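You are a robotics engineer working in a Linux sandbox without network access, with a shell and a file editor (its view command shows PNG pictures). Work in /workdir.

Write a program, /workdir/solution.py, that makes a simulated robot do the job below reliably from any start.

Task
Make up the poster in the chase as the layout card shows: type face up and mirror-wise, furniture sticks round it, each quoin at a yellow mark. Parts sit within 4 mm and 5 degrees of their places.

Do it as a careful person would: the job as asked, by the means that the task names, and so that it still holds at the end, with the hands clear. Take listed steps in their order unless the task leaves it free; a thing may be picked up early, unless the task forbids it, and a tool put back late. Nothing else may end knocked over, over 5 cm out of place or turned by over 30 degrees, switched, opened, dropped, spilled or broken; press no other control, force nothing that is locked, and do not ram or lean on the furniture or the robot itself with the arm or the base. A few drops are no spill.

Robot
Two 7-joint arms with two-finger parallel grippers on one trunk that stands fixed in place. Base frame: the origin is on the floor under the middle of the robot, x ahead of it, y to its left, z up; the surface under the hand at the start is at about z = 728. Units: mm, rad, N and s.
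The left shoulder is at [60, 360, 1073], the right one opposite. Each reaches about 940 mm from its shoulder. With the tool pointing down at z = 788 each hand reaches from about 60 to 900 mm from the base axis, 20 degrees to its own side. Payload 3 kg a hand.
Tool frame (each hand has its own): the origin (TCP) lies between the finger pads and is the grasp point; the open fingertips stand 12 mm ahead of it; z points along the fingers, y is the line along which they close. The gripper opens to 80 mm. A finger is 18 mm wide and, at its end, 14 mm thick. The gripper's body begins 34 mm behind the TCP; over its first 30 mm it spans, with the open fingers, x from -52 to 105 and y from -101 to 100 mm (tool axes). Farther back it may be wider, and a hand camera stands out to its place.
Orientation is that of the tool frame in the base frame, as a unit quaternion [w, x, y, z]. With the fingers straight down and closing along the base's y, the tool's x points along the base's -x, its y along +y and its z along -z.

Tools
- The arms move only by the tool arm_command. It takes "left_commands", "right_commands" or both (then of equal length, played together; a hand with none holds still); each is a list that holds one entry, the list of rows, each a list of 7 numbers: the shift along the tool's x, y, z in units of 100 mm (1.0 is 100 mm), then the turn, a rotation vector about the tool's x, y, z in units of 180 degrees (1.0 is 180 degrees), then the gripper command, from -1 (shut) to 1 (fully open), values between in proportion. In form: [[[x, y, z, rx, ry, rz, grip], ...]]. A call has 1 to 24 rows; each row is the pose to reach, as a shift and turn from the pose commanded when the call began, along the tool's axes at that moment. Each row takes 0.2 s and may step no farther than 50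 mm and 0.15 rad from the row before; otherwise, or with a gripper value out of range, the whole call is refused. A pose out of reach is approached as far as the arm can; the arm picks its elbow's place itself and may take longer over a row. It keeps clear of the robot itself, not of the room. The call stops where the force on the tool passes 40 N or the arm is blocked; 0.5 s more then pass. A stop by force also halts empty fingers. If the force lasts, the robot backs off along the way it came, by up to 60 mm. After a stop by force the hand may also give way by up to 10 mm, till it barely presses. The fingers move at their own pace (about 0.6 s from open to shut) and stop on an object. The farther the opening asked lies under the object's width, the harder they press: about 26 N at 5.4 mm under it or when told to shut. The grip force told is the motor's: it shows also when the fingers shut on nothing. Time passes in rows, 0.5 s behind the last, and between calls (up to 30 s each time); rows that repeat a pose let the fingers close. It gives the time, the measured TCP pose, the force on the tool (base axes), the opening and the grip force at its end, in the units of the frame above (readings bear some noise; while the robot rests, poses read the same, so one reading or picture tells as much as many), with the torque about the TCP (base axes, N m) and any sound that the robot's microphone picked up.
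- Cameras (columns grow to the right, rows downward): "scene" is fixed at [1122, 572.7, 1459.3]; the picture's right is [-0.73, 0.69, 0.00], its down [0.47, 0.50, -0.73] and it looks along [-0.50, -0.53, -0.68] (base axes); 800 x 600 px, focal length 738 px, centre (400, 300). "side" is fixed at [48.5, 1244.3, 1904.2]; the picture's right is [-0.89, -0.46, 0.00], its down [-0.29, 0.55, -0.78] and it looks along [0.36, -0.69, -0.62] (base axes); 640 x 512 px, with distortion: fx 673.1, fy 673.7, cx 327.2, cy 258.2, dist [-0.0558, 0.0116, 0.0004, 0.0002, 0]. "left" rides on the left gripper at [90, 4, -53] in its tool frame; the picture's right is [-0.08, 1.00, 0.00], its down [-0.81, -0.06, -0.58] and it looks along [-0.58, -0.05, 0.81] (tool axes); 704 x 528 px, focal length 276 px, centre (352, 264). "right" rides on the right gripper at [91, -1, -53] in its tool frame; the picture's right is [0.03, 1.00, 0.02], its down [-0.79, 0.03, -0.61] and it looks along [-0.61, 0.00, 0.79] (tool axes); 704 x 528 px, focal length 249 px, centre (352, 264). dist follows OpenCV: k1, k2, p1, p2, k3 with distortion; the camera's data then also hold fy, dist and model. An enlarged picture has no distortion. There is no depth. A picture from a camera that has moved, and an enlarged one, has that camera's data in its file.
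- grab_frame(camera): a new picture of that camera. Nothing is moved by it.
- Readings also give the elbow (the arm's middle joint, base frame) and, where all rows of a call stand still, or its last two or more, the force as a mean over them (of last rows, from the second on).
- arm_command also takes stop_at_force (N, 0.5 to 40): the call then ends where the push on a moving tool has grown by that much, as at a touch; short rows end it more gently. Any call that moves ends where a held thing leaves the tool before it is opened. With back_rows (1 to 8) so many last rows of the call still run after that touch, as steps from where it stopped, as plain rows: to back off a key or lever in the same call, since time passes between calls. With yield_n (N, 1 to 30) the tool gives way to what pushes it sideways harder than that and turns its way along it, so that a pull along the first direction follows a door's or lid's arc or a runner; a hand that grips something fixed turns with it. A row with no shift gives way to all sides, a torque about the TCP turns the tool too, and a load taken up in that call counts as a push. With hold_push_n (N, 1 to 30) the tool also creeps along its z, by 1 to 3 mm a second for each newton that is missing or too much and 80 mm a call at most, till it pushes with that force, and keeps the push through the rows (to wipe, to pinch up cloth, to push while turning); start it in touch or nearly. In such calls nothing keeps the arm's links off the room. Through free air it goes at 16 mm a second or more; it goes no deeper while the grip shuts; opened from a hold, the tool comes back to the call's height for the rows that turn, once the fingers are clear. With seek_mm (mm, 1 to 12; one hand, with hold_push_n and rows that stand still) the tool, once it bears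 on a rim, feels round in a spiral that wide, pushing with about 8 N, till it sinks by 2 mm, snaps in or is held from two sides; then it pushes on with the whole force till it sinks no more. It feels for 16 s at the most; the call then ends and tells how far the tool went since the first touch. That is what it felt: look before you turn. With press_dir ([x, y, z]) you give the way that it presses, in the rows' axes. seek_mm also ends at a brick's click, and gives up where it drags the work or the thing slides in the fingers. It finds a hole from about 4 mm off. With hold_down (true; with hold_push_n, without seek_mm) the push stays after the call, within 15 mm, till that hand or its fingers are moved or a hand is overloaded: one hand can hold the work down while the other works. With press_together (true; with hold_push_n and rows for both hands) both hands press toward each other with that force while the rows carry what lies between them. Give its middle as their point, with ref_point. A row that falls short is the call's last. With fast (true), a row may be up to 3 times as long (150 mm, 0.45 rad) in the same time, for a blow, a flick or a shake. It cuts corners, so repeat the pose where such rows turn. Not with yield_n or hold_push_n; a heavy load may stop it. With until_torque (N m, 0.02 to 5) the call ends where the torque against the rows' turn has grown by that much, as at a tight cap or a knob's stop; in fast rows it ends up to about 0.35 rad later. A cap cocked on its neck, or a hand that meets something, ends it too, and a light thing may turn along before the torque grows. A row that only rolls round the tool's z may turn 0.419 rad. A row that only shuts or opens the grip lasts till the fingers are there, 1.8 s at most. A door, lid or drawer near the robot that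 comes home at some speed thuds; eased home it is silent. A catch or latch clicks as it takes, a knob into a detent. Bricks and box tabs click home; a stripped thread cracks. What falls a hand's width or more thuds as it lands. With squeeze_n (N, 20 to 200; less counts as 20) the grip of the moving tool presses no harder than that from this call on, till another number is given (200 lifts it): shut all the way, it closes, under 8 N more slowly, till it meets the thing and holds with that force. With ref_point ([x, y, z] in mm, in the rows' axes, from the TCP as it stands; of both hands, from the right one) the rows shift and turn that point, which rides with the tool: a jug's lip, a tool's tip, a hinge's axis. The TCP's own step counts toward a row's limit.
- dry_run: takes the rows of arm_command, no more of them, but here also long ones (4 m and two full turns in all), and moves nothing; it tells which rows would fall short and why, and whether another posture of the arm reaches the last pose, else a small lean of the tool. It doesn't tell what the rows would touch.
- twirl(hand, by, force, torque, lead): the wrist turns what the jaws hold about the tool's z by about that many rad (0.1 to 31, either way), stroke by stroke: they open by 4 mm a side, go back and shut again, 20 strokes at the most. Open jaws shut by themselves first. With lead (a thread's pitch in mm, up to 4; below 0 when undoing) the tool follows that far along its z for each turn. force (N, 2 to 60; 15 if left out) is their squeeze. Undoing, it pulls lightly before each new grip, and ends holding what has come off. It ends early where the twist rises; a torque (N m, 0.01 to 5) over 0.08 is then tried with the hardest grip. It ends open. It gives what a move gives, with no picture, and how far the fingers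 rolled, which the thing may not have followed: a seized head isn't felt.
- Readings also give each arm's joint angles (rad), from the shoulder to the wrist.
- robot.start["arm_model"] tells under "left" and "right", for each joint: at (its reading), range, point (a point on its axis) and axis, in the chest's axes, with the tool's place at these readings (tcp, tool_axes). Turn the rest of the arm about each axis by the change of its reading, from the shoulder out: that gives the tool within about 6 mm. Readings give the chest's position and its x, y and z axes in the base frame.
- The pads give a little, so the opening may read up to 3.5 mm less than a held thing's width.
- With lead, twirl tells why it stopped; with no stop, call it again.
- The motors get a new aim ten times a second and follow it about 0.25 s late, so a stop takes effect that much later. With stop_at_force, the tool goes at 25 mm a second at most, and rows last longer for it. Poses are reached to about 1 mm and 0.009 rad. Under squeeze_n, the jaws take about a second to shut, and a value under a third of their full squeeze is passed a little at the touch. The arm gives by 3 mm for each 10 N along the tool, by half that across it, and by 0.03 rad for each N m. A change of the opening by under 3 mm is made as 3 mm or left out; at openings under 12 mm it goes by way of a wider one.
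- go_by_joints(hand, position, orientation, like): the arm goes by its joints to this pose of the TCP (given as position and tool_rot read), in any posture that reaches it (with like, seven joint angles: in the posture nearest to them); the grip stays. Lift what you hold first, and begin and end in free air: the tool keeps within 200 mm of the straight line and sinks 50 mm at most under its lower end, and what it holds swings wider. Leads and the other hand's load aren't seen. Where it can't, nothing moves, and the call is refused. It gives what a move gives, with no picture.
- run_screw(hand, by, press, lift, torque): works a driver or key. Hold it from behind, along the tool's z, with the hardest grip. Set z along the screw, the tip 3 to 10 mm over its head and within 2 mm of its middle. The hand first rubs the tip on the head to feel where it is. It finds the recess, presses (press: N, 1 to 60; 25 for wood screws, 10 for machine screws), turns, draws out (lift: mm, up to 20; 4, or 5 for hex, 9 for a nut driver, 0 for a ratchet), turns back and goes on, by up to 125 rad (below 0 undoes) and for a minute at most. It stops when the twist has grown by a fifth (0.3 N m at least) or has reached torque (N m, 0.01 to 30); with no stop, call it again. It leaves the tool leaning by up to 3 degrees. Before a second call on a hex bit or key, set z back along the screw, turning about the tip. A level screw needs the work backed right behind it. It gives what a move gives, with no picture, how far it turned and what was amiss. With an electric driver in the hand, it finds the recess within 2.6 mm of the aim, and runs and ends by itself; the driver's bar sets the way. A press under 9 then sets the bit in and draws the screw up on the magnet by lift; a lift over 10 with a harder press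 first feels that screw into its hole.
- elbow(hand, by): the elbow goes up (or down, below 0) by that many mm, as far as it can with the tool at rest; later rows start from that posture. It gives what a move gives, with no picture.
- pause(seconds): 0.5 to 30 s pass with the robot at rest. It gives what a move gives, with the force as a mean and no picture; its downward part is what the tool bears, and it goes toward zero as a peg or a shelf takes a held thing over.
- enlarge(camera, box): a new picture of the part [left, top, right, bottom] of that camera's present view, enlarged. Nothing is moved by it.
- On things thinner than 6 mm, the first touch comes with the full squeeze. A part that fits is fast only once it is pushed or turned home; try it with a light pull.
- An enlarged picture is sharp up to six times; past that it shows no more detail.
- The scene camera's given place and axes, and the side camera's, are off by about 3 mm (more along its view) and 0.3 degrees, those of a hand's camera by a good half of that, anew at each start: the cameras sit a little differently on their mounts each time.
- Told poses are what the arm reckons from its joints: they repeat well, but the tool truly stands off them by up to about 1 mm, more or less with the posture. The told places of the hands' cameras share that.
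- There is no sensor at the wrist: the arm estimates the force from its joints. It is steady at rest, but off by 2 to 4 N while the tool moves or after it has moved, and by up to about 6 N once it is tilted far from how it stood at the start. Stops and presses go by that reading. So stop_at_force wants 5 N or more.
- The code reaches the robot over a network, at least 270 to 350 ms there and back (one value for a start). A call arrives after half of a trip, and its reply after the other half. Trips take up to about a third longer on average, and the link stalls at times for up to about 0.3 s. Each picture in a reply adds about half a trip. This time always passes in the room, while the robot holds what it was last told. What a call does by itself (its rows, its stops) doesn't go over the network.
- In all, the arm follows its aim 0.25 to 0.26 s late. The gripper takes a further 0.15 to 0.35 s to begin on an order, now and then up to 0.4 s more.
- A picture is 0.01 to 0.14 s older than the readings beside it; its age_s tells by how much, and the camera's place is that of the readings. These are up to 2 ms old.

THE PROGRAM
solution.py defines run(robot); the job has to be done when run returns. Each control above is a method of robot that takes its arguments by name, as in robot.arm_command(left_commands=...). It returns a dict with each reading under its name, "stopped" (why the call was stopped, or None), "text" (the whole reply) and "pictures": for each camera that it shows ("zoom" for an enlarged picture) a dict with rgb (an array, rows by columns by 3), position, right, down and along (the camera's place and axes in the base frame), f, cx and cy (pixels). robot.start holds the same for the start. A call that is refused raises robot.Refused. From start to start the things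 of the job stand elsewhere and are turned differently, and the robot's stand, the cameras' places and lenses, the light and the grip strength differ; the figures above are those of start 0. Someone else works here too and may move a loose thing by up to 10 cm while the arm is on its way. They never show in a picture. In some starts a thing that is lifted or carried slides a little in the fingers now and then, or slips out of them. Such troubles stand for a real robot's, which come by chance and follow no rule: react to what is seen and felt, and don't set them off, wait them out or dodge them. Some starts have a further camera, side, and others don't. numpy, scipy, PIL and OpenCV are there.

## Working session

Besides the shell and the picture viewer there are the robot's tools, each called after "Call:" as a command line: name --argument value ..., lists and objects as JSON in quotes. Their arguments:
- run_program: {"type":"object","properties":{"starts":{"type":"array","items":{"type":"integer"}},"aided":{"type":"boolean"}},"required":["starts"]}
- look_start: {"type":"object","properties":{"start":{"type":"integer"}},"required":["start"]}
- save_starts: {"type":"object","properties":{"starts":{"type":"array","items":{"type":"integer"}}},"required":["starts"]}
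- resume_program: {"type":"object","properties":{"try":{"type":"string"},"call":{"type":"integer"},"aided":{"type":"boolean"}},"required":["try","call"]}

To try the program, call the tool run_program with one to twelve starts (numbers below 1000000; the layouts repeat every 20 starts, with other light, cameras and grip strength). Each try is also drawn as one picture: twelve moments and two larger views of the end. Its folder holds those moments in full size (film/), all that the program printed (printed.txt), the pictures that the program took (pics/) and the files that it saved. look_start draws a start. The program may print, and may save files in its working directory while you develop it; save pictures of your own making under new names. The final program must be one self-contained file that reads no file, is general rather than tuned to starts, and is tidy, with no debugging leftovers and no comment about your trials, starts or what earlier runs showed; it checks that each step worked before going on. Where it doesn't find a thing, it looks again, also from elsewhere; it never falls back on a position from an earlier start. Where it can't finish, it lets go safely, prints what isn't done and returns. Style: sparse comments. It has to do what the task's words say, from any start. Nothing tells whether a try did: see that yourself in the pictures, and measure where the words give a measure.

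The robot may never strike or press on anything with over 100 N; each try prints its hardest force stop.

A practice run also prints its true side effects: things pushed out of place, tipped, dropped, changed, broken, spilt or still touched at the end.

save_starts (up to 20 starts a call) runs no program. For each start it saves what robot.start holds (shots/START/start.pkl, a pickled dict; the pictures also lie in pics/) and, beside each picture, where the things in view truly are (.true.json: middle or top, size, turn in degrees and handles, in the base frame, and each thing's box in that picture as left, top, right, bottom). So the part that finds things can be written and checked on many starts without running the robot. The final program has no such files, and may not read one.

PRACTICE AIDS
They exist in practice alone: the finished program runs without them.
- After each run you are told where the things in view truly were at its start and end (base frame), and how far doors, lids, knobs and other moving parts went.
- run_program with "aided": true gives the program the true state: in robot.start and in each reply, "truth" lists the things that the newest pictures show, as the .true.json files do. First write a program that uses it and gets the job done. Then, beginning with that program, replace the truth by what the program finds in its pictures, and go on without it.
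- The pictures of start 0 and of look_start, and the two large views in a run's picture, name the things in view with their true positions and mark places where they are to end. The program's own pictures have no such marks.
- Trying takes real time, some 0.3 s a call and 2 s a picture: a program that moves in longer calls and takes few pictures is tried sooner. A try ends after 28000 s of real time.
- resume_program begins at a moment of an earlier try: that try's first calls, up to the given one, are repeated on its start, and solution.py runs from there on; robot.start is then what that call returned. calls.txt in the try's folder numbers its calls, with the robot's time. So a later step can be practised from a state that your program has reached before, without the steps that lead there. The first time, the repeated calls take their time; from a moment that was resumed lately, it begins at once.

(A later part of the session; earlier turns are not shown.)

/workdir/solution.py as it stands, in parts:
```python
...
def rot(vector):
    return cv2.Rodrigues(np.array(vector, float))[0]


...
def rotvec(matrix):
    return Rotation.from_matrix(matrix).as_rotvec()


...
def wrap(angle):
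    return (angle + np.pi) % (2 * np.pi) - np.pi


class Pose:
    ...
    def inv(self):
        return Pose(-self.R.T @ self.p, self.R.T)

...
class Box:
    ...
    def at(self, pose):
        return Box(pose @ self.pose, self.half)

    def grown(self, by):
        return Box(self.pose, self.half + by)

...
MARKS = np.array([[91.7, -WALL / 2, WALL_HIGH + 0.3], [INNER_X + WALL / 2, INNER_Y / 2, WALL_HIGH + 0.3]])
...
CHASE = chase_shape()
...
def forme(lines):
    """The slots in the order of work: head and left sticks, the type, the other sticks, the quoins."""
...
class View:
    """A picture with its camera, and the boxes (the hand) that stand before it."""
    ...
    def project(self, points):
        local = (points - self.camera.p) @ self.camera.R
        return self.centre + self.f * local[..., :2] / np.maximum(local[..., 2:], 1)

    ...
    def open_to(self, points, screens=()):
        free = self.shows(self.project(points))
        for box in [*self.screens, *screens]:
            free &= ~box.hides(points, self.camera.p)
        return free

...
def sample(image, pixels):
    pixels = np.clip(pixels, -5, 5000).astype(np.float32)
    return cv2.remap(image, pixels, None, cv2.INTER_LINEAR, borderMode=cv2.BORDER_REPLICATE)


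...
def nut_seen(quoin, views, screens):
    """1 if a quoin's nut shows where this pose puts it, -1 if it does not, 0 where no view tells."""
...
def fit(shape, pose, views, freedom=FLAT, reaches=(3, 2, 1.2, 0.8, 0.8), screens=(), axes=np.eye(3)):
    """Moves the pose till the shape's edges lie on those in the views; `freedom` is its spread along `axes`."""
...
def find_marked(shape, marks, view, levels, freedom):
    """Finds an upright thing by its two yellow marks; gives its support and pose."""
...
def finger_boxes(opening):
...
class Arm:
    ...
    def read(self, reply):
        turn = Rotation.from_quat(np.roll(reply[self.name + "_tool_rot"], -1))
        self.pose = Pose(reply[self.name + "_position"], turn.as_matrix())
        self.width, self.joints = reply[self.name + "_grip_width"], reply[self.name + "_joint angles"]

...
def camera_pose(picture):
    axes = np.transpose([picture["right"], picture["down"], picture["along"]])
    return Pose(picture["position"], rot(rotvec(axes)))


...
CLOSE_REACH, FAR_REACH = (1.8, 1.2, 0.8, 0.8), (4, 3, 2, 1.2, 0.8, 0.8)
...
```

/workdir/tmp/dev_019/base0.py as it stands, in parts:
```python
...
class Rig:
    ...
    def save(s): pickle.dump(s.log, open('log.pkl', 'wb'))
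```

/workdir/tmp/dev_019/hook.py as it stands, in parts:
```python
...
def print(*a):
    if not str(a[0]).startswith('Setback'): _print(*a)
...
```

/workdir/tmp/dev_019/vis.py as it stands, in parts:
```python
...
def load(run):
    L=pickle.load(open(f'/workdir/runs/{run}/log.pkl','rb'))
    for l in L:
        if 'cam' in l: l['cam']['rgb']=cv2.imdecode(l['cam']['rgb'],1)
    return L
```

View /workdir/tmp/fin_028.png

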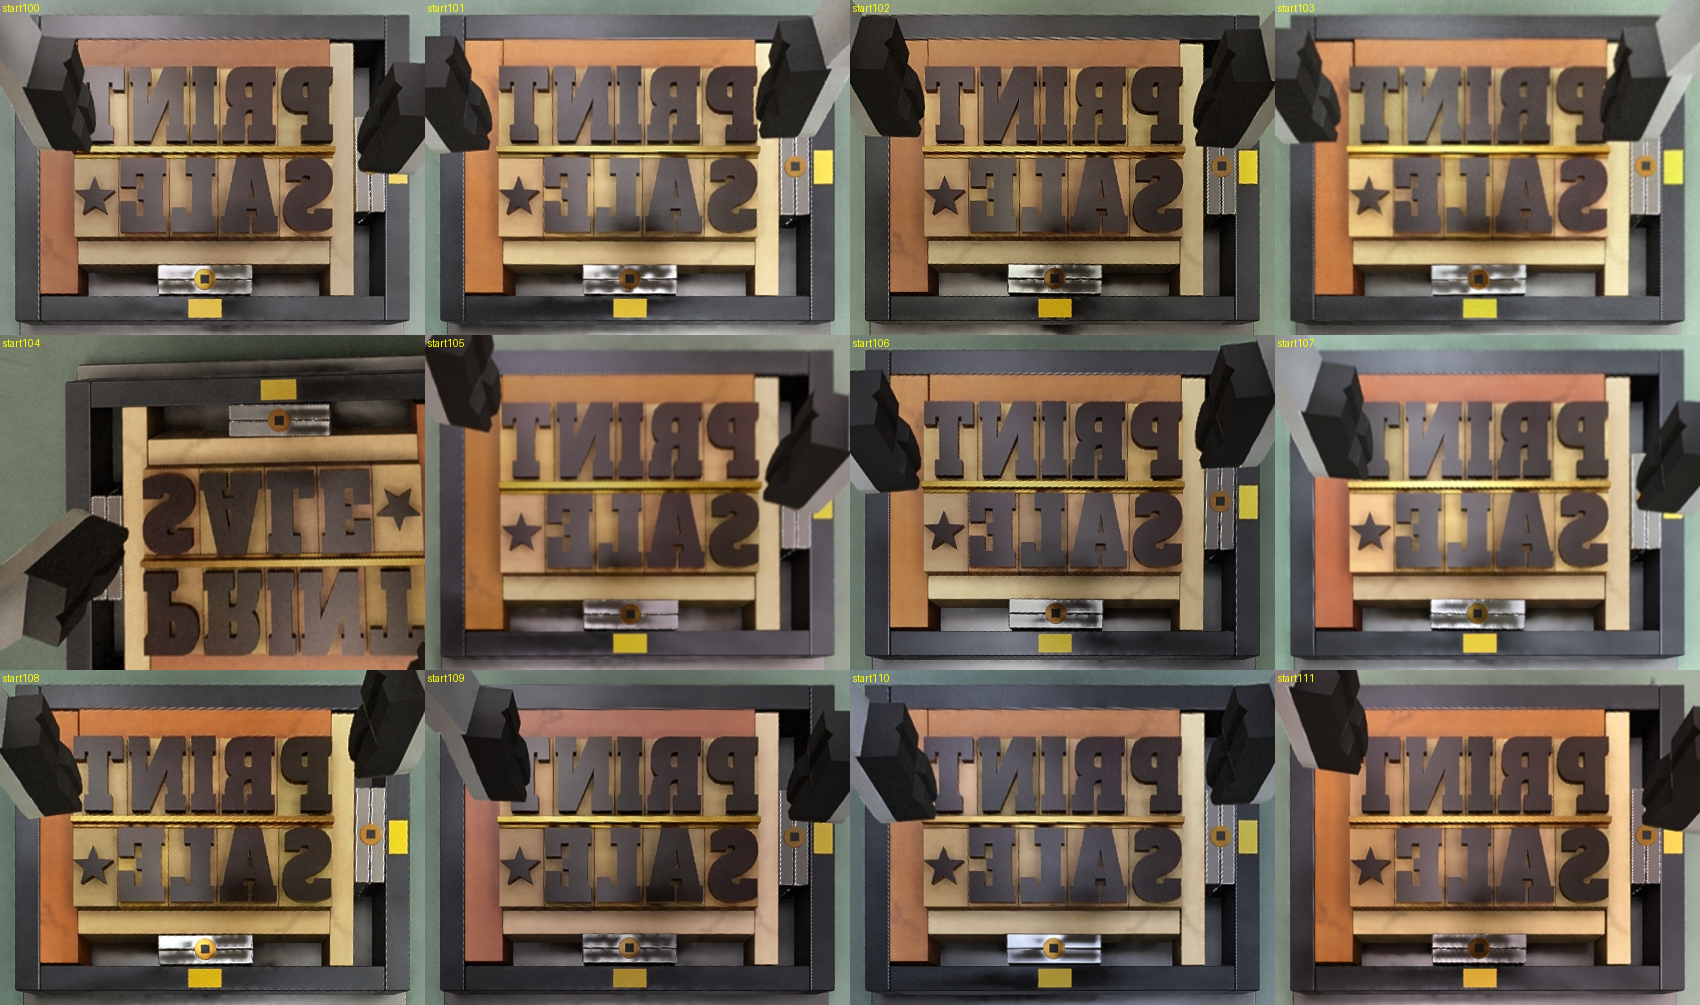

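```bash
cd /workdir && cat > tmp/fin.py <<'E'
import sys,glob,json
exec(open('solution.py').read())
from PIL import Image, ImageDraw
S=forme([['T','N','I','R','P'],['star','E','L','A','S']])
tiles=[]
for d in sorted(glob.glob('runs/'+sys.argv[1]+'_*')):
    fs=sorted(glob.glob(d+'/pics/*_zoom.png'))[-3:]
    views=[]
    for f in fs:
        j=json.load(open(f[:-4]+'.json')); rgb=np.array(Image.open(f).convert('RGB'))
        cam=camera_pose(j)
        mount=Pose([90,0,-53],rot(rotvec(np.transpose([[0,1,0],[-.8,0,-.6],[-.6,0,.8]]))))
        tool=cam@mount.inv()
        views.append(View(rgb,cam,j['f'],[j['cx']-.5,j['cy']-.5],[b.grown(4).at(tool) for b in finger_boxes(80)]))
    sc,ch0=max((find_marked(CHASE,MARKS,v,734+np.arange(-21,22,3),(20,20,10,.01,.01,.5)) for v in views),key=lambda p:p[0])
    out=[]
    for s in S[-2:]:
        rs=[]
        for v in views:
            ch=fit(CHASE,ch0,[v],(5,5,5,.01,.01,.05),FAR_REACH)
            p0=ch@s.place
            if v.open_to(p0(s.shape.points)).mean()<.97: continue
            p=fit(s.shape,p0,[v],(5,5,.3,.002,.002,.2),FAR_REACH); l=ch.inv()@p
            rs.append((*(l.p-s.place.p)[:2],57.3*wrap(l.yaw-s.place.yaw),nut_seen(p,[v],[]))); best=v,ch
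        out.append(s.name+' '+' '.join('(%.1f,%.1f %.1fdeg n%d)'%r for r in rs))
    print(d[9:],'%.2f'%sc,*out,sep=' | ')
    v,ch=best
    k=1.8; xs,ys=np.meshgrid(np.arange(-22,214,1/k),np.arange(164,-22,-1/k))
    im=Image.fromarray(sample(v.rgb,v.project(ch(np.dstack([xs,ys,np.full_like(xs,16)])))))
    ImageDraw.Draw(im).text((3,2),d[9:],fill=(255,255,0)); tiles.append(im)
w,h=tiles[0].size; n=len(tiles); M=Image.new('RGB',(4*w,-(-n//4)*h))
for i,t in enumerate(tiles): M.paste(t,(i%4*w,i//4*h))
M.save('tmp/fin_%s.png'%sys.argv[1])
E
python3 tmp/fin.py 028
```

```text
start100 | 0.87 | foot quoin (0.1,0.3 0.1deg n1) (-0.0,0.7 0.2deg n1) (-0.2,0.7 0.1deg n1) | right quoin (-0.0,1.3 0.6deg n1) (-0.4,1.6 0.7deg n1)
start101 | 0.83 | foot quoin (0.2,0.4 0.3deg n1) (-0.2,0.7 0.3deg n1) (-0.5,0.3 0.4deg n1) | right quoin (0.1,-0.2 0.4deg n1) (-1.1,-0.2 1.0deg n1)
start102 | 0.84 | foot quoin (-0.5,0.7 -0.2deg n1) (-0.2,1.0 -0.4deg n1) (0.0,0.6 -0.3deg n1) | right quoin (0.2,-0.2 -0.2deg n1) (0.9,-0.1 0.0deg n1)
start103 | 0.84 | foot quoin (-0.4,0.4 0.5deg n1) (-0.9,0.7 1.2deg n1) (-0.9,0.6 0.7deg n1) | right quoin (0.3,0.1 -0.1deg n1) (-0.3,0.2 0.1deg n1)
start104 | 0.87 | foot quoin (0.0,0.0 -0.8deg n1) (-0.0,0.5 -1.1deg n1) (-0.5,0.3 -0.8deg n1) | right quoin (0.1,0.5 -0.4deg n1) (-0.7,1.0 -0.5deg n1)
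start105 | 0.84 | foot quoin (0.8,0.3 -0.2deg n1) (0.2,0.7 -0.4deg n1) (0.1,0.7 -0.4deg n1) | right quoin (1.0,0.3 -0.1deg n1) (0.3,0.6 -0.2deg n1)
start106 | 0.92 | foot quoin (0.3,1.0 -0.2deg n1) (0.4,1.2 -0.2deg n1) (0.7,1.3 -0.1deg n1) | right quoin (-1.1,0.1 -0.4deg n1) (-0.1,0.4 -0.6deg n1)
start107 | 0.76 | foot quoin (-1.2,0.8 -0.6deg n1) (-1.3,0.9 -0.2deg n1) (-1.6,0.6 -0.4deg n1) | right quoin (0.8,0.3 -0.2deg n1) (0.0,0.1 -0.3deg n1)
start108 | 0.80 | foot quoin (0.4,0.2 0.6deg n1) (0.2,0.7 0.9deg n1) (0.0,0.3 0.8deg n1) | right quoin (0.2,1.2 -0.9deg n1) (-0.5,1.0 -0.1deg n1)
start109 | 0.84 | foot quoin (-0.2,1.2 -0.4deg n1) (-0.3,1.4 0.2deg n1) (-0.6,1.3 -0.1deg n1) | right quoin (-0.4,-0.6 -0.3deg n1) (-1.3,-0.5 -0.3deg n1)
start110 | 0.82 | foot quoin (-0.4,0.7 -0.0deg n1) (-0.6,1.1 0.1deg n1) (-0.7,0.9 0.2deg n1) | right quoin (0.2,-0.0 -0.5deg n1) (-0.5,0.1 1.0deg n1)
start111 | 0.83 | foot quoin (-0.2,1.0 -0.2deg n1) (-0.5,1.3 0.0deg n1) (-0.9,1.0 -0.1deg n1) | right quoin (0.6,0.3 -0.4deg n1) (-0.3,0.3 -0.5deg n1)
```

View /workdir/tmp/fin_028.png

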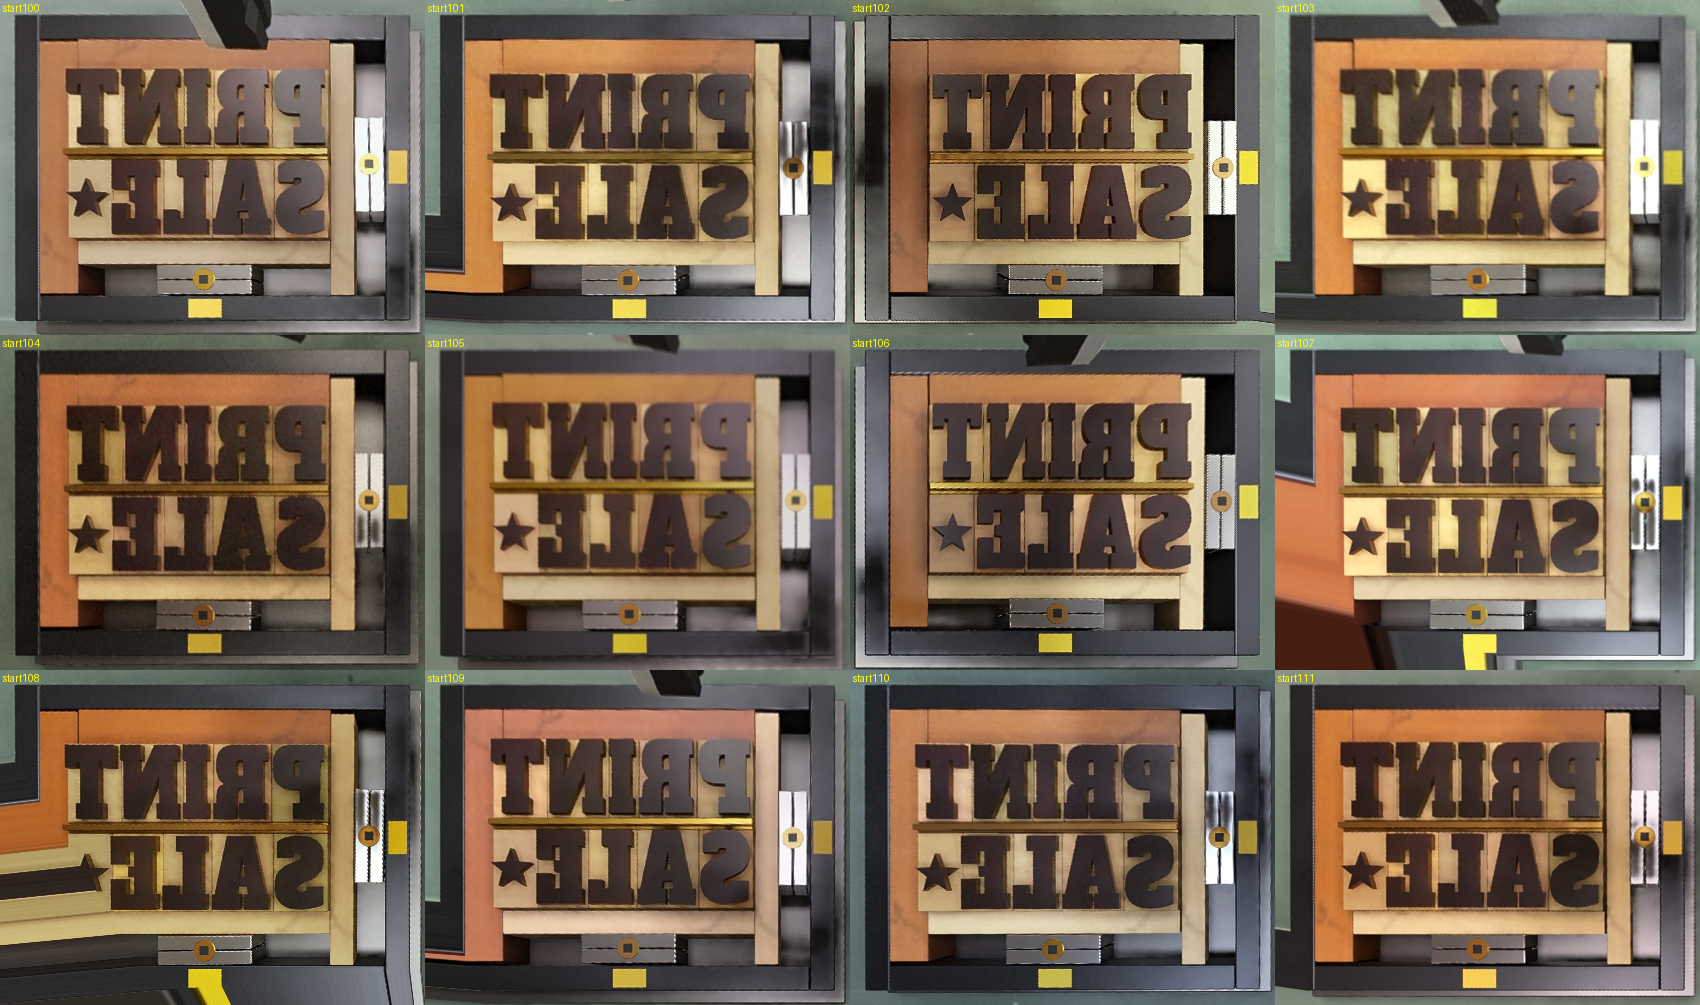

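Call:
run_program --starts '[112,113,114,115,116,117,118,119,4325,58006,731237,990002]'

```text
start 112: the program ran to its end; ended at 888 s after 387 calls; force stops 0; side effects: none; picture: runs/029_start112/film.png
truly, at the start (base frame, mm): wide furniture stick middle [771.0, -263.0, 740.0], turned -85.0 degrees; wide furniture stick middle [536.0, -292.0, 740.0], turned 101.0 degrees; poster letter t middle [463.0, 283.0, 744.0], turned 81.0 degrees; poster letter n middle [671.0, 320.0, 744.0], turned 7.0 degrees; poster letter i middle [460.0, -257.0, 744.0], turned -18.0 degrees; poster letter r middle [655.0, 205.0, 744.0], turned 175.0 degrees; poster letter p middle [581.0, 179.0, 744.0], turned -110.0 degrees; star ornament middle [442.0, -200.0, 744.0], turned 4.0 degrees; poster letter e middle [476.0, 197.0, 744.0], turned 3.0 degrees; poster letter l middle [491.0, 101.0, 744.0], turned -28.0 degrees; poster letter a middle [544.0, 341.0, 744.0], turned -86.0 degrees; poster letter s middle [652.0, 144.0, 744.0], turned 112.0 degrees; thick brass rule middle [640.0, -274.0, 744.0], turned -87.0 degrees; narrow furniture stick middle [678.0, -298.0, 740.0], turned 84.0 degrees; narrow furniture stick middle [571.0, -258.0, 740.0], turned -85.0 degrees; poster quoin middle [484.0, 1.0, 741.0], turned 90.0 degrees
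truly, at the end (base frame, mm): wide furniture stick middle [684.0, -28.0, 746.0], turned -89.0 degrees; wide furniture stick middle [623.0, 51.0, 746.0], turned 1.0 degrees; poster letter t middle [651.0, 27.0, 750.0], turned -89.0 degrees; poster letter n middle [652.0, -4.0, 750.0], turned -89.0 degrees; poster letter i middle [652.0, -29.0, 750.0], turned -89.0 degrees; poster letter r middle [653.0, -52.0, 750.0], turned -89.0 degrees; poster letter p middle [654.0, -83.0, 750.0], turned -89.0 degrees; star ornament middle [603.0, 28.0, 750.0], turned -89.0 degrees; poster letter e middle [604.0, 3.0, 750.0], turned -89.0 degrees; poster letter l middle [604.0, -24.0, 750.0], turned -89.0 degrees; poster letter a middle [605.0, -53.0, 750.0], turned -89.0 degrees; poster letter s middle [606.0, -84.0, 750.0], turned -89.0 degrees; thick brass rule middle [628.0, -29.0, 750.0], turned -89.0 degrees; narrow furniture stick middle [625.0, -105.0, 746.0], turned -179.0 degrees; narrow furniture stick middle [577.0, -30.0, 746.0], turned 91.0 degrees; poster quoin middle [626.0, -121.0, 747.0], turned -178.0 degrees
Setback: the narrow has moved
The forme is made up.

start 113: the program ran to its end; ended at 882 s after 395 calls; force stops 0; side effects: none; picture: runs/029_start113/film.png
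truly, at the start (base frame, mm): wide furniture stick middle [733.0, -202.0, 737.0], turned -84.0 degrees; wide furniture stick middle [553.0, -229.0, 737.0], turned -95.0 degrees; poster letter t middle [797.0, 164.0, 740.0], turned -46.0 degrees; poster letter n middle [708.0, 430.0, 740.0], turned -83.0 degrees; poster letter i middle [812.0, 253.0, 740.0], turned 1.0 degrees; poster letter r middle [509.0, -333.0, 740.0], turned 83.0 degrees; poster letter p middle [669.0, 319.0, 740.0], turned 136.0 degrees; star ornament middle [504.0, 298.0, 740.0], turned -61.0 degrees; poster letter e middle [603.0, 204.0, 740.0], turned 78.0 degrees; poster letter l middle [576.0, 339.0, 740.0], turned 101.0 degrees; poster letter a middle [725.0, 276.0, 740.0], turned 150.0 degrees; poster letter s middle [509.0, 116.0, 740.0], turned 105.0 degrees; thick brass rule middle [474.0, -176.0, 740.0], turned -75.0 degrees; narrow furniture stick middle [686.0, -253.0, 737.0], turned -92.0 degrees; narrow furniture stick middle [610.0, -189.0, 737.0], turned -97.0 degrees; poster quoin middle [474.0, -29.0, 737.0], turned -101.0 degrees
truly, at the end (base frame, mm): wide furniture stick middle [740.0, 65.0, 743.0], turned -74.0 degrees; wide furniture stick middle [660.0, 125.0, 743.0], turned 16.0 degrees; poster letter t middle [694.0, 109.0, 746.0], turned -74.0 degrees; poster letter n middle [702.0, 79.0, 746.0], turned -74.0 degrees; poster letter i middle [709.0, 56.0, 746.0], turned 106.0 degrees; poster letter r middle [716.0, 33.0, 746.0], turned -74.0 degrees; poster letter p middle [725.0, 4.0, 746.0], turned -74.0 degrees; star ornament middle [647.0, 98.0, 746.0], turned -74.0 degrees; poster letter e middle [654.0, 73.0, 746.0], turned -74.0 degrees; poster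 letter l middle [662.0, 48.0, 746.0], turned -74.0 degrees; poster letter a middle [670.0, 20.0, 746.0], turned -74.0 degrees; poster letter s middle [679.0, -10.0, 746.0], turned -74.0 degrees; thick brass rule middle [686.0, 50.0, 746.0], turned 106.0 degrees; narrow furniture stick middle [703.0, -25.0, 743.0], turned 16.0 degrees; narrow furniture stick middle [637.0, 35.0, 743.0], turned -74.0 degrees; poster quoin middle [709.0, -39.0, 743.0], turned 16.0 degrees
The forme is made up.

start 114: the program ran to its end; ended at 863 s after 400 calls; force stops 0; side effects: none; picture: runs/029_start114/film.png
truly, at the start (base frame, mm): wide furniture stick middle [782.0, -352.0, 736.0], turned -101.0 degrees; wide furniture stick middle [683.0, -334.0, 736.0], turned -87.0 degrees; poster letter t middle [764.0, 146.0, 740.0], turned -98.0 degrees; poster letter n middle [565.0, 137.0, 740.0], turned -136.0 degrees; poster letter i middle [537.0, 350.0, 740.0], turned -96.0 degrees; poster letter r middle [812.0, 208.0, 740.0], turned -68.0 degrees; poster letter p middle [768.0, 312.0, 740.0], turned 171.0 degrees; star ornament middle [545.0, -59.0, 740.0], turned 85.0 degrees; poster letter e middle [603.0, 313.0, 740.0], turned 55.0 degrees; poster letter l middle [557.0, 58.0, 740.0], turned 5.0 degrees; poster letter a middle [676.0, 124.0, 740.0], turned -56.0 degrees; poster letter s middle [701.0, 190.0, 740.0], turned -100.0 degrees; thick brass rule middle [516.0, -222.0, 740.0], turned 56.0 degrees; narrow furniture stick middle [824.0, 10.0, 736.0], turned 94.0 degrees; narrow furniture stick middle [591.0, -299.0, 736.0], turned -98.0 degrees; poster quoin middle [672.0, 297.0, 736.0], turned 109.0 degrees
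truly, at the end (base frame, mm): wide furniture stick middle [739.0, -59.0, 742.0], turned -96.0 degrees; wide furniture stick middle [689.0, 27.0, 742.0], turned 174.0 degrees; poster letter t middle [714.0, -1.0, 746.0], turned -96.0 degrees; poster letter n middle [711.0, -32.0, 746.0], turned -96.0 degrees; poster letter i middle [708.0, -56.0, 746.0], turned 84.0 degrees; poster letter r middle [706.0, -80.0, 746.0], turned -96.0 degrees; poster letter p middle [703.0, -110.0, 746.0], turned -96.0 degrees; star ornament middle [666.0, 6.0, 746.0], turned -96.0 degrees; poster letter e middle [664.0, -19.0, 746.0], turned -96.0 degrees; poster letter l middle [661.0, -45.0, 746.0], turned -96.0 degrees; poster letter a middle [658.0, -75.0, 746.0], turned -96.0 degrees; poster letter s middle [655.0, -106.0, 746.0], turned -96.0 degrees; thick brass rule middle [684.0, -53.0, 746.0], turned 84.0 degrees; narrow furniture stick middle [671.0, -129.0, 742.0], turned 174.0 degrees; narrow furniture stick middle [633.0, -48.0, 742.0], turned 84.0 degrees; poster quoin middle [671.0, -144.0, 742.0], turned 175.0 degrees
Setback: the wide has moved
The forme is made up.

start 115: the program ran to its end; ended at 996 s after 455 calls; force stops 0; side effects: none; picture: runs/029_start115/film.png
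truly, at the start (base frame, mm): wide furniture stick middle [811.0, -91.0, 744.0], turned 123.0 degrees; wide furniture stick middle [558.0, -122.0, 744.0], turned 88.0 degrees; poster letter t middle [464.0, 310.0, 748.0], turned -162.0 degrees; poster letter n middle [643.0, 335.0, 748.0], turned 173.0 degrees; poster letter i middle [563.0, 309.0, 748.0], turned -84.0 degrees; poster letter r middle [506.0, 391.0, 748.0], turned 90.0 degrees; poster letter p middle [704.0, 508.0, 748.0], turned 152.0 degrees; star ornament middle [462.0, 476.0, 748.0], turned -101.0 degrees; poster letter e middle [405.0, 303.0, 748.0], turned -167.0 degrees; poster letter l middle [444.0, 173.0, 748.0], turned -178.0 degrees; poster letter a middle [400.0, 473.0, 748.0], turned 68.0 degrees; poster letter s middle [533.0, -246.0, 748.0], turned -54.0 degrees; thick brass rule middle [472.0, -100.0, 748.0], turned 74.0 degrees; narrow furniture stick middle [715.0, -130.0, 744.0], turned 96.0 degrees; narrow furniture stick middle [624.0, -129.0, 744.0], turned 110.0 degrees; poster quoin middle [416.0, 39.0, 745.0], turned 119.0 degrees
truly, at the end (base frame, mm): wide furniture stick middle [677.0, 144.0, 750.0], turned -77.0 degrees; wide furniture stick middle [601.0, 209.0, 750.0], turned 13.0 degrees; poster letter t middle [634.0, 191.0, 754.0], turned -77.0 degrees; poster letter n middle [641.0, 161.0, 754.0], turned -77.0 degrees; poster letter i middle [646.0, 137.0, 754.0], turned 103.0 degrees; poster letter r middle [651.0, 114.0, 754.0], turned -77.0 degrees; poster letter p middle [658.0, 84.0, 754.0], turned -77.0 degrees; star ornament middle [587.0, 183.0, 754.0], turned -77.0 degrees; poster letter e middle [592.0, 158.0, 754.0], turned -77.0 degrees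; poster letter l middle [598.0, 132.0, 754.0], turned -77.0 degrees; poster letter a middle [604.0, 103.0, 754.0], turned -77.0 degrees; poster letter s middle [611.0, 73.0, 754.0], turned -78.0 degrees; thick brass rule middle [623.0, 132.0, 754.0], turned 103.0 degrees; narrow furniture stick middle [634.0, 57.0, 750.0], turned 13.0 degrees; narrow furniture stick middle [572.0, 121.0, 750.0], turned 102.0 degrees; poster quoin middle [638.0, 42.0, 751.0], turned -168.0 degrees
Setback: the wide has moved
Setback: no room for the fingers at the P
Setback: the sort P is not seen in its place
The forme is made up.

start 116: the program ran to its end; ended at 974 s after 439 calls; force stops 0; side effects: none; picture: runs/029_start116/film.png
truly, at the start (base frame, mm): wide furniture stick middle [619.0, -370.0, 743.0], turned 105.0 degrees; wide furniture stick middle [678.0, -329.0, 743.0], turned -85.0 degrees; poster letter t middle [545.0, 103.0, 747.0], turned 98.0 degrees; poster letter n middle [453.0, -142.0, 747.0], turned -156.0 degrees; poster letter i middle [686.0, 58.0, 747.0], turned 157.0 degrees; poster letter r middle [603.0, 249.0, 747.0], turned -153.0 degrees; poster letter p middle [524.0, 303.0, 747.0], turned 164.0 degrees; star ornament middle [572.0, 167.0, 747.0], turned -110.0 degrees; poster letter e middle [523.0, 234.0, 747.0], turned 71.0 degrees; poster letter l middle [766.0, -10.0, 747.0], turned 143.0 degrees; poster letter a middle [449.0, -307.0, 747.0], turned -64.0 degrees; poster letter s middle [481.0, -415.0, 747.0], turned 7.0 degrees; thick brass rule middle [510.0, -283.0, 747.0], turned -76.0 degrees; narrow furniture stick middle [557.0, -328.0, 743.0], turned -100.0 degrees; narrow furniture stick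 middle [731.0, -368.0, 743.0], turned 93.0 degrees; poster quoin middle [698.0, 190.0, 743.0], turned -65.0 degrees
truly, at the end (base frame, mm): wide furniture stick middle [621.0, -14.0, 749.0], turned -3.0 degrees; wide furniture stick middle [677.0, -97.0, 749.0], turned -93.0 degrees; poster letter t middle [648.0, -41.0, 753.0], turned -93.0 degrees; poster letter n middle [646.0, -72.0, 753.0], turned -93.0 degrees; poster letter i middle [645.0, -96.0, 753.0], turned -93.0 degrees; poster letter r middle [644.0, -120.0, 753.0], turned -93.0 degrees; poster letter p middle [643.0, -150.0, 753.0], turned -93.0 degrees; star ornament middle [600.0, -36.0, 753.0], turned -93.0 degrees; poster letter e middle [599.0, -61.0, 753.0], turned -93.0 degrees; poster letter l middle [598.0, -88.0, 753.0], turned -93.0 degrees; poster letter a middle [596.0, -117.0, 753.0], turned -93.0 degrees; poster letter s middle [595.0, -148.0, 753.0], turned -93.0 degrees; thick brass rule middle [621.0, -95.0, 753.0], turned 87.0 degrees; narrow furniture stick middle [570.0, -92.0, 749.0], turned -93.0 degrees; narrow furniture stick middle [612.0, -170.0, 749.0], turned 177.0 degrees; poster quoin middle [613.0, -186.0, 749.0], turned 177.0 degrees
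Setback: stopped in row 12 (left hand): the held thing left the tool; the commanded pose is now the measured one
The forme is made up.

start 117: the program ran to its end; ended at 976 s after 432 calls; force stops 0; side effects: none; picture: runs/029_start117/film.png
truly, at the start (base frame, mm): wide furniture stick middle [760.0, -219.0, 733.0], turned -70.0 degrees; wide furniture stick middle [501.0, -211.0, 733.0], turned 84.0 degrees; poster letter t middle [555.0, 383.0, 737.0], turned -163.0 degrees; poster letter n middle [755.0, -85.0, 737.0], turned 175.0 degrees; poster letter i middle [693.0, 193.0, 737.0], turned 106.0 degrees; poster letter r middle [711.0, 251.0, 737.0], turned -171.0 degrees; poster letter p middle [436.0, 213.0, 737.0], turned -114.0 degrees; star ornament middle [460.0, -133.0, 737.0], turned 72.0 degrees; poster letter e middle [571.0, 226.0, 737.0], turned -94.0 degrees; poster letter l middle [541.0, 168.0, 737.0], turned 116.0 degrees; poster letter a middle [450.0, 400.0, 737.0], turned 155.0 degrees; poster letter s middle [561.0, -383.0, 737.0], turned -139.0 degrees; thick brass rule middle [577.0, -207.0, 737.0], turned 101.0 degrees; narrow furniture stick middle [647.0, -188.0, 733.0], turned -66.0 degrees; narrow furniture stick middle [695.0, -224.0, 733.0], turned 111.0 degrees; poster quoin middle [432.0, 85.0, 733.0], turned -51.0 degrees
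truly, at the end (base frame, mm): wide furniture stick middle [672.0, 27.0, 739.0], turned -84.0 degrees; wide furniture stick middle [604.0, 101.0, 739.0], turned -174.0 degrees; poster letter t middle [634.0, 79.0, 743.0], turned -84.0 degrees; poster letter n middle [638.0, 48.0, 743.0], turned -84.0 degrees; poster letter i middle [640.0, 23.0, 743.0], turned 96.0 degrees; poster letter r middle [643.0, 0.0, 743.0], turned -84.0 degrees; poster letter p middle [646.0, -30.0, 743.0], turned -84.0 degrees; star ornament middle [586.0, 76.0, 743.0], turned -84.0 degrees; poster letter e middle [589.0, 51.0, 743.0], turned -84.0 degrees; poster letter l middle [592.0, 24.0, 743.0], turned -84.0 degrees; poster letter a middle [595.0, -5.0, 743.0], turned -84.0 degrees; poster letter s middle [598.0, -36.0, 743.0], turned -84.0 degrees; thick brass rule middle [616.0, 21.0, 743.0], turned -84.0 degrees; narrow furniture stick middle [565.0, 16.0, 739.0], turned 96.0 degrees; narrow furniture stick middle [619.0, -55.0, 739.0], turned -174.0 degrees; poster quoin middle [550.0, 13.0, 739.0], turned 96.0 degrees
Setback: the layout card could not be read
Setback: the foot stick is not seen in its place
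The forme is made up.

start 118: the program ran to its end; ended at 803 s after 363 calls; force stops 0; side effects: none; picture: runs/029_start118/film.png
truly, at the start (base frame, mm): wide furniture stick middle [781.0, -110.0, 746.0], turned -78.0 degrees; wide furniture stick middle [626.0, -118.0, 746.0], turned 99.0 degrees; poster letter t middle [553.0, 288.0, 749.0], turned -93.0 degrees; poster letter n middle [442.0, 34.0, 749.0], turned 112.0 degrees; poster letter i middle [447.0, -109.0, 749.0], turned 158.0 degrees; poster letter r middle [537.0, 449.0, 749.0], turned -3.0 degrees; poster letter p middle [753.0, 342.0, 749.0], turned -19.0 degrees; star ornament middle [666.0, 354.0, 749.0], turned 62.0 degrees; poster letter e middle [586.0, 361.0, 749.0], turned -74.0 degrees; poster letter l middle [703.0, 419.0, 749.0], turned -53.0 degrees; poster letter a middle [403.0, 334.0, 749.0], turned 29.0 degrees; poster letter s middle [539.0, 520.0, 749.0], turned -73.0 degrees; thick brass rule middle [570.0, -122.0, 749.0], turned 115.0 degrees; narrow furniture stick middle [662.0, -66.0, 746.0], turned -87.0 degrees; narrow furniture stick middle [525.0, -128.0, 746.0], turned -75.0 degrees; poster quoin middle [464.0, 432.0, 746.0], turned -89.0 degrees
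truly, at the end (base frame, mm): wide furniture stick middle [654.0, 141.0, 752.0], turned -85.0 degrees; wide furniture stick middle [588.0, 215.0, 752.0], turned -175.0 degrees; poster letter t middle [618.0, 193.0, 755.0], turned -85.0 degrees; poster letter n middle [620.0, 162.0, 755.0], turned -85.0 degrees; poster letter i middle [622.0, 138.0, 755.0], turned -85.0 degrees; poster letter r middle [625.0, 114.0, 755.0], turned -85.0 degrees; poster letter p middle [627.0, 84.0, 755.0], turned -85.0 degrees; star ornament middle [569.0, 191.0, 755.0], turned -85.0 degrees; poster letter e middle [572.0, 166.0, 755.0], turned -85.0 degrees; poster letter l middle [574.0, 139.0, 755.0], turned -85.0 degrees; poster letter a middle [577.0, 110.0, 755.0], turned -85.0 degrees; poster letter s middle [580.0, 79.0, 755.0], turned -85.0 degrees; thick brass rule middle [599.0, 136.0, 755.0], turned -85.0 degrees; narrow furniture stick middle [600.0, 59.0, 752.0], turned -175.0 degrees; narrow furniture stick middle [547.0, 131.0, 752.0], turned -85.0 degrees; poster quoin middle [602.0, 44.0, 752.0], turned 5.0 degrees
The forme is made up.

start 119: the program ran to its end; ended at 838 s after 378 calls; force stops 0; side effects: none; picture: runs/029_start119/film.png
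truly, at the start (base frame, mm): wide furniture stick middle [506.0, -236.0, 743.0], turned -91.0 degrees; wide furniture stick middle [636.0, -299.0, 743.0], turned -98.0 degrees; poster letter t middle [610.0, 205.0, 747.0], turned 110.0 degrees; poster letter n middle [667.0, 342.0, 747.0], turned -129.0 degrees; poster letter i middle [421.0, -280.0, 747.0], turned -3.0 degrees; poster letter r middle [523.0, 340.0, 747.0], turned 90.0 degrees; poster letter p middle [449.0, 351.0, 747.0], turned -106.0 degrees; star ornament middle [448.0, -88.0, 747.0], turned 62.0 degrees; poster letter e middle [651.0, 151.0, 747.0], turned 96.0 degrees; poster letter l middle [730.0, 202.0, 747.0], turned -30.0 degrees; poster letter a middle [497.0, 169.0, 747.0], turned 75.0 degrees; poster letter s middle [559.0, 263.0, 747.0], turned 26.0 degrees; thick brass rule middle [587.0, -292.0, 747.0], turned -109.0 degrees; narrow furniture stick middle [545.0, -297.0, 743.0], turned -105.0 degrees; narrow furniture stick middle [690.0, -325.0, 743.0], turned -77.0 degrees; poster quoin middle [468.0, 242.0, 743.0], turned 66.0 degrees
truly, at the end (base frame, mm): wide furniture stick middle [520.0, 79.0, 749.0], turned 28.0 degrees; wide furniture stick middle [610.0, 36.0, 749.0], turned 118.0 degrees; poster letter t middle [556.0, 70.0, 753.0], turned -62.0 degrees; poster letter n middle [570.0, 43.0, 753.0], turned -62.0 degrees; poster letter i middle [582.0, 21.0, 753.0], turned 118.0 degrees; poster letter r middle [593.0, 0.0, 753.0], turned -62.0 degrees; poster letter p middle [607.0, -27.0, 753.0], turned -62.0 degrees; star ornament middle [512.0, 50.0, 753.0], turned -62.0 degrees; poster letter e middle [524.0, 27.0, 753.0], turned -62.0 degrees; poster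 letter l middle [537.0, 4.0, 753.0], turned -62.0 degrees; poster letter a middle [550.0, -22.0, 753.0], turned -62.0 degrees; poster letter s middle [565.0, -50.0, 753.0], turned -62.0 degrees; thick brass rule middle [560.0, 10.0, 753.0], turned -62.0 degrees; narrow furniture stick middle [515.0, -14.0, 749.0], turned 118.0 degrees; narrow furniture stick middle [591.0, -60.0, 749.0], turned 28.0 degrees; poster quoin middle [502.0, -21.0, 749.0], turned 118.0 degrees
The forme is made up.

start 4325: the program ran to its end; ended at 816 s after 380 calls; force stops 0; side effects: none; picture: runs/029_start4325/film.png
truly, at the start (base frame, mm): wide furniture stick middle [612.0, -258.0, 747.0], turned 110.0 degrees; wide furniture stick middle [563.0, -309.0, 747.0], turned 91.0 degrees; poster letter t middle [640.0, 208.0, 751.0], turned 76.0 degrees; poster letter n middle [783.0, 262.0, 751.0], turned -41.0 degrees; poster letter i middle [521.0, 266.0, 751.0], turned 86.0 degrees; poster letter r middle [602.0, 288.0, 751.0], turned 32.0 degrees; poster letter p middle [750.0, 178.0, 751.0], turned -2.0 degrees; star ornament middle [442.0, -241.0, 751.0], turned 20.0 degrees; poster letter e middle [519.0, 422.0, 751.0], turned -126.0 degrees; poster letter l middle [438.0, 326.0, 751.0], turned 114.0 degrees; poster letter a middle [452.0, -164.0, 751.0], turned 66.0 degrees; poster letter s middle [436.0, 234.0, 751.0], turned -92.0 degrees; thick brass rule middle [770.0, 1.0, 751.0], turned -62.0 degrees; narrow furniture stick middle [755.0, -164.0, 747.0], turned 90.0 degrees; narrow furniture stick middle [691.0, -256.0, 747.0], turned 82.0 degrees; poster quoin middle [488.0, 358.0, 747.0], turned 159.0 degrees
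truly, at the end (base frame, mm): wide furniture stick middle [658.0, -5.0, 753.0], turned 104.0 degrees; wide furniture stick middle [581.0, 58.0, 753.0], turned 14.0 degrees; poster letter t middle [614.0, 41.0, 757.0], turned -76.0 degrees; poster letter n middle [621.0, 10.0, 757.0], turned -76.0 degrees; poster letter i middle [627.0, -13.0, 757.0], turned 104.0 degrees; poster letter r middle [633.0, -36.0, 757.0], turned -76.0 degrees; poster letter p middle [640.0, -66.0, 757.0], turned -76.0 degrees; star ornament middle [567.0, 32.0, 757.0], turned -76.0 degrees; poster letter e middle [573.0, 7.0, 757.0], turned -76.0 degrees; poster letter l middle [579.0, -19.0, 757.0], turned -76.0 degrees; poster letter a middle [586.0, -48.0, 757.0], turned -76.0 degrees; poster letter s middle [594.0, -78.0, 757.0], turned -76.0 degrees; thick brass rule middle [604.0, -19.0, 757.0], turned -76.0 degrees; narrow furniture stick middle [617.0, -94.0, 753.0], turned 14.0 degrees; narrow furniture stick middle [554.0, -31.0, 753.0], turned 104.0 degrees; poster quoin middle [540.0, -35.0, 753.0], turned 104.0 degrees
Setback: the star has moved
The forme is made up.

start 58006: the program ran to its end; ended at 844 s after 376 calls; force stops 0; side effects: none; picture: runs/029_start58006/film.png
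truly, at the start (base frame, mm): wide furniture stick middle [702.0, -196.0, 734.0], turned -80.0 degrees; wide furniture stick middle [591.0, -244.0, 734.0], turned -88.0 degrees; poster letter t middle [559.0, 224.0, 737.0], turned -60.0 degrees; poster letter n middle [541.0, 423.0, 737.0], turned 96.0 degrees; poster letter i middle [776.0, 261.0, 737.0], turned -94.0 degrees; poster letter r middle [849.0, 292.0, 737.0], turned -162.0 degrees; poster letter p middle [680.0, 325.0, 737.0], turned 87.0 degrees; star ornament middle [634.0, 427.0, 737.0], turned -146.0 degrees; poster letter e middle [630.0, 203.0, 737.0], turned 0.0 degrees; poster letter l middle [432.0, 197.0, 737.0], turned -13.0 degrees; poster letter a middle [690.0, 229.0, 737.0], turned -132.0 degrees; poster letter s middle [406.0, -218.0, 737.0], turned -34.0 degrees; thick brass rule middle [496.0, -178.0, 737.0], turned 92.0 degrees; narrow furniture stick middle [551.0, -193.0, 734.0], turned -98.0 degrees; narrow furniture stick middle [633.0, -168.0, 734.0], turned 101.0 degrees; poster quoin middle [387.0, -49.0, 734.0], turned -136.0 degrees
truly, at the end (base frame, mm): wide furniture stick middle [650.0, 37.0, 740.0], turned -94.0 degrees; wide furniture stick middle [596.0, 121.0, 740.0], turned 176.0 degrees; poster letter t middle [623.0, 94.0, 743.0], turned -94.0 degrees; poster letter n middle [621.0, 63.0, 743.0], turned -94.0 degrees; poster letter i middle [619.0, 39.0, 743.0], turned 86.0 degrees; poster letter r middle [617.0, 15.0, 743.0], turned -94.0 degrees; poster letter p middle [615.0, -16.0, 743.0], turned -94.0 degrees; star ornament middle [575.0, 100.0, 743.0], turned -94.0 degrees; poster letter e middle [573.0, 75.0, 743.0], turned -94.0 degrees; poster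 letter l middle [572.0, 48.0, 743.0], turned -94.0 degrees; poster letter a middle [569.0, 19.0, 743.0], turned -94.0 degrees; poster letter s middle [567.0, -12.0, 743.0], turned -95.0 degrees; thick brass rule middle [595.0, 41.0, 743.0], turned 86.0 degrees; narrow furniture stick middle [543.0, 45.0, 740.0], turned -94.0 degrees; narrow furniture stick middle [584.0, -35.0, 740.0], turned -4.0 degrees; poster quoin middle [585.0, -50.0, 740.0], turned 176.0 degrees
The forme is made up.

start 731237: the program ran to its end; ended at 906 s after 394 calls; force stops 0; side effects: none; picture: runs/029_start731237/film.png
truly, at the start (base frame, mm): wide furniture stick middle [760.0, -219.0, 739.0], turned -70.0 degrees; wide furniture stick middle [501.0, -211.0, 739.0], turned 84.0 degrees; poster letter t middle [555.0, 383.0, 743.0], turned -163.0 degrees; poster letter n middle [755.0, -85.0, 743.0], turned 175.0 degrees; poster letter i middle [693.0, 193.0, 743.0], turned 106.0 degrees; poster letter r middle [711.0, 251.0, 743.0], turned -171.0 degrees; poster letter p middle [436.0, 213.0, 743.0], turned -114.0 degrees; star ornament middle [460.0, -133.0, 743.0], turned 72.0 degrees; poster letter e middle [571.0, 226.0, 743.0], turned -94.0 degrees; poster letter l middle [541.0, 168.0, 743.0], turned 116.0 degrees; poster letter a middle [450.0, 400.0, 743.0], turned 155.0 degrees; poster letter s middle [561.0, -383.0, 743.0], turned -139.0 degrees; thick brass rule middle [577.0, -207.0, 743.0], turned 101.0 degrees; narrow furniture stick middle [647.0, -188.0, 739.0], turned -66.0 degrees; narrow furniture stick middle [695.0, -224.0, 739.0], turned 111.0 degrees; poster quoin middle [432.0, 85.0, 740.0], turned -51.0 degrees
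truly, at the end (base frame, mm): wide furniture stick middle [672.0, 27.0, 745.0], turned -84.0 degrees; wide furniture stick middle [603.0, 100.0, 745.0], turned 6.0 degrees; poster letter t middle [634.0, 79.0, 749.0], turned -84.0 degrees; poster letter n middle [638.0, 48.0, 749.0], turned -84.0 degrees; poster letter i middle [640.0, 24.0, 749.0], turned 96.0 degrees; poster letter r middle [643.0, 0.0, 749.0], turned -84.0 degrees; poster letter p middle [646.0, -30.0, 749.0], turned -84.0 degrees; star ornament middle [586.0, 76.0, 749.0], turned -84.0 degrees; poster letter e middle [589.0, 51.0, 749.0], turned -84.0 degrees; poster letter l middle [592.0, 24.0, 749.0], turned -84.0 degrees; poster letter a middle [595.0, -5.0, 749.0], turned -84.0 degrees; poster letter s middle [598.0, -36.0, 749.0], turned -84.0 degrees; thick brass rule middle [616.0, 21.0, 749.0], turned -84.0 degrees; narrow furniture stick middle [565.0, 16.0, 745.0], turned 96.0 degrees; narrow furniture stick middle [619.0, -55.0, 745.0], turned 6.0 degrees; poster quoin middle [550.0, 13.0, 746.0], turned 96.0 degrees
Setback: the quoin has moved
The forme is made up.

start 990002: the program ran to its end; ended at 814 s after 379 calls; force stops 0; side effects: none; picture: runs/029_start990002/film.png
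truly, at the start (base frame, mm): wide furniture stick middle [520.0, -302.0, 733.0], turned -94.0 degrees; wide furniture stick middle [605.0, -319.0, 733.0], turned -131.0 degrees; poster letter t middle [775.0, -133.0, 737.0], turned -63.0 degrees; poster letter n middle [481.0, 4.0, 737.0], turned 47.0 degrees; poster letter i middle [474.0, 108.0, 737.0], turned -71.0 degrees; poster letter r middle [704.0, 173.0, 737.0], turned 106.0 degrees; poster letter p middle [598.0, 271.0, 737.0], turned 172.0 degrees; star ornament middle [680.0, 61.0, 737.0], turned 160.0 degrees; poster letter e middle [595.0, 58.0, 737.0], turned -108.0 degrees; poster letter l middle [786.0, -59.0, 737.0], turned -43.0 degrees; poster letter a middle [556.0, 122.0, 737.0], turned 96.0 degrees; poster letter s middle [694.0, 235.0, 737.0], turned -94.0 degrees; thick brass rule middle [695.0, -321.0, 737.0], turned 88.0 degrees; narrow furniture stick middle [802.0, -283.0, 733.0], turned -128.0 degrees; narrow furniture stick middle [606.0, -461.0, 733.0], turned -1.0 degrees; poster quoin middle [488.0, -103.0, 733.0], turned 99.0 degrees
truly, at the end (base frame, mm): wide furniture stick middle [629.0, -13.0, 739.0], turned -178.0 degrees; wide furniture stick middle [693.0, -90.0, 739.0], turned -88.0 degrees; poster letter t middle [659.0, -37.0, 743.0], turned -88.0 degrees; poster letter n middle [660.0, -68.0, 743.0], turned -88.0 degrees; poster letter i middle [661.0, -92.0, 743.0], turned -88.0 degrees; poster letter r middle [662.0, -116.0, 743.0], turned -88.0 degrees; poster letter p middle [663.0, -146.0, 743.0], turned -88.0 degrees; star ornament middle [611.0, -36.0, 743.0], turned -88.0 degrees; poster letter e middle [612.0, -61.0, 743.0], turned -88.0 degrees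; poster letter l middle [613.0, -88.0, 743.0], turned -88.0 degrees; poster letter a middle [614.0, -117.0, 743.0], turned -88.0 degrees; poster letter s middle [615.0, -148.0, 743.0], turned -88.0 degrees; thick brass rule middle [637.0, -93.0, 743.0], turned 92.0 degrees; narrow furniture stick middle [634.0, -169.0, 739.0], turned -178.0 degrees; narrow furniture stick middle [586.0, -94.0, 739.0], turned 92.0 degrees; poster quoin middle [636.0, -184.0, 739.0], turned 2.0 degrees
Setback: the wide has moved
The forme is made up.
```

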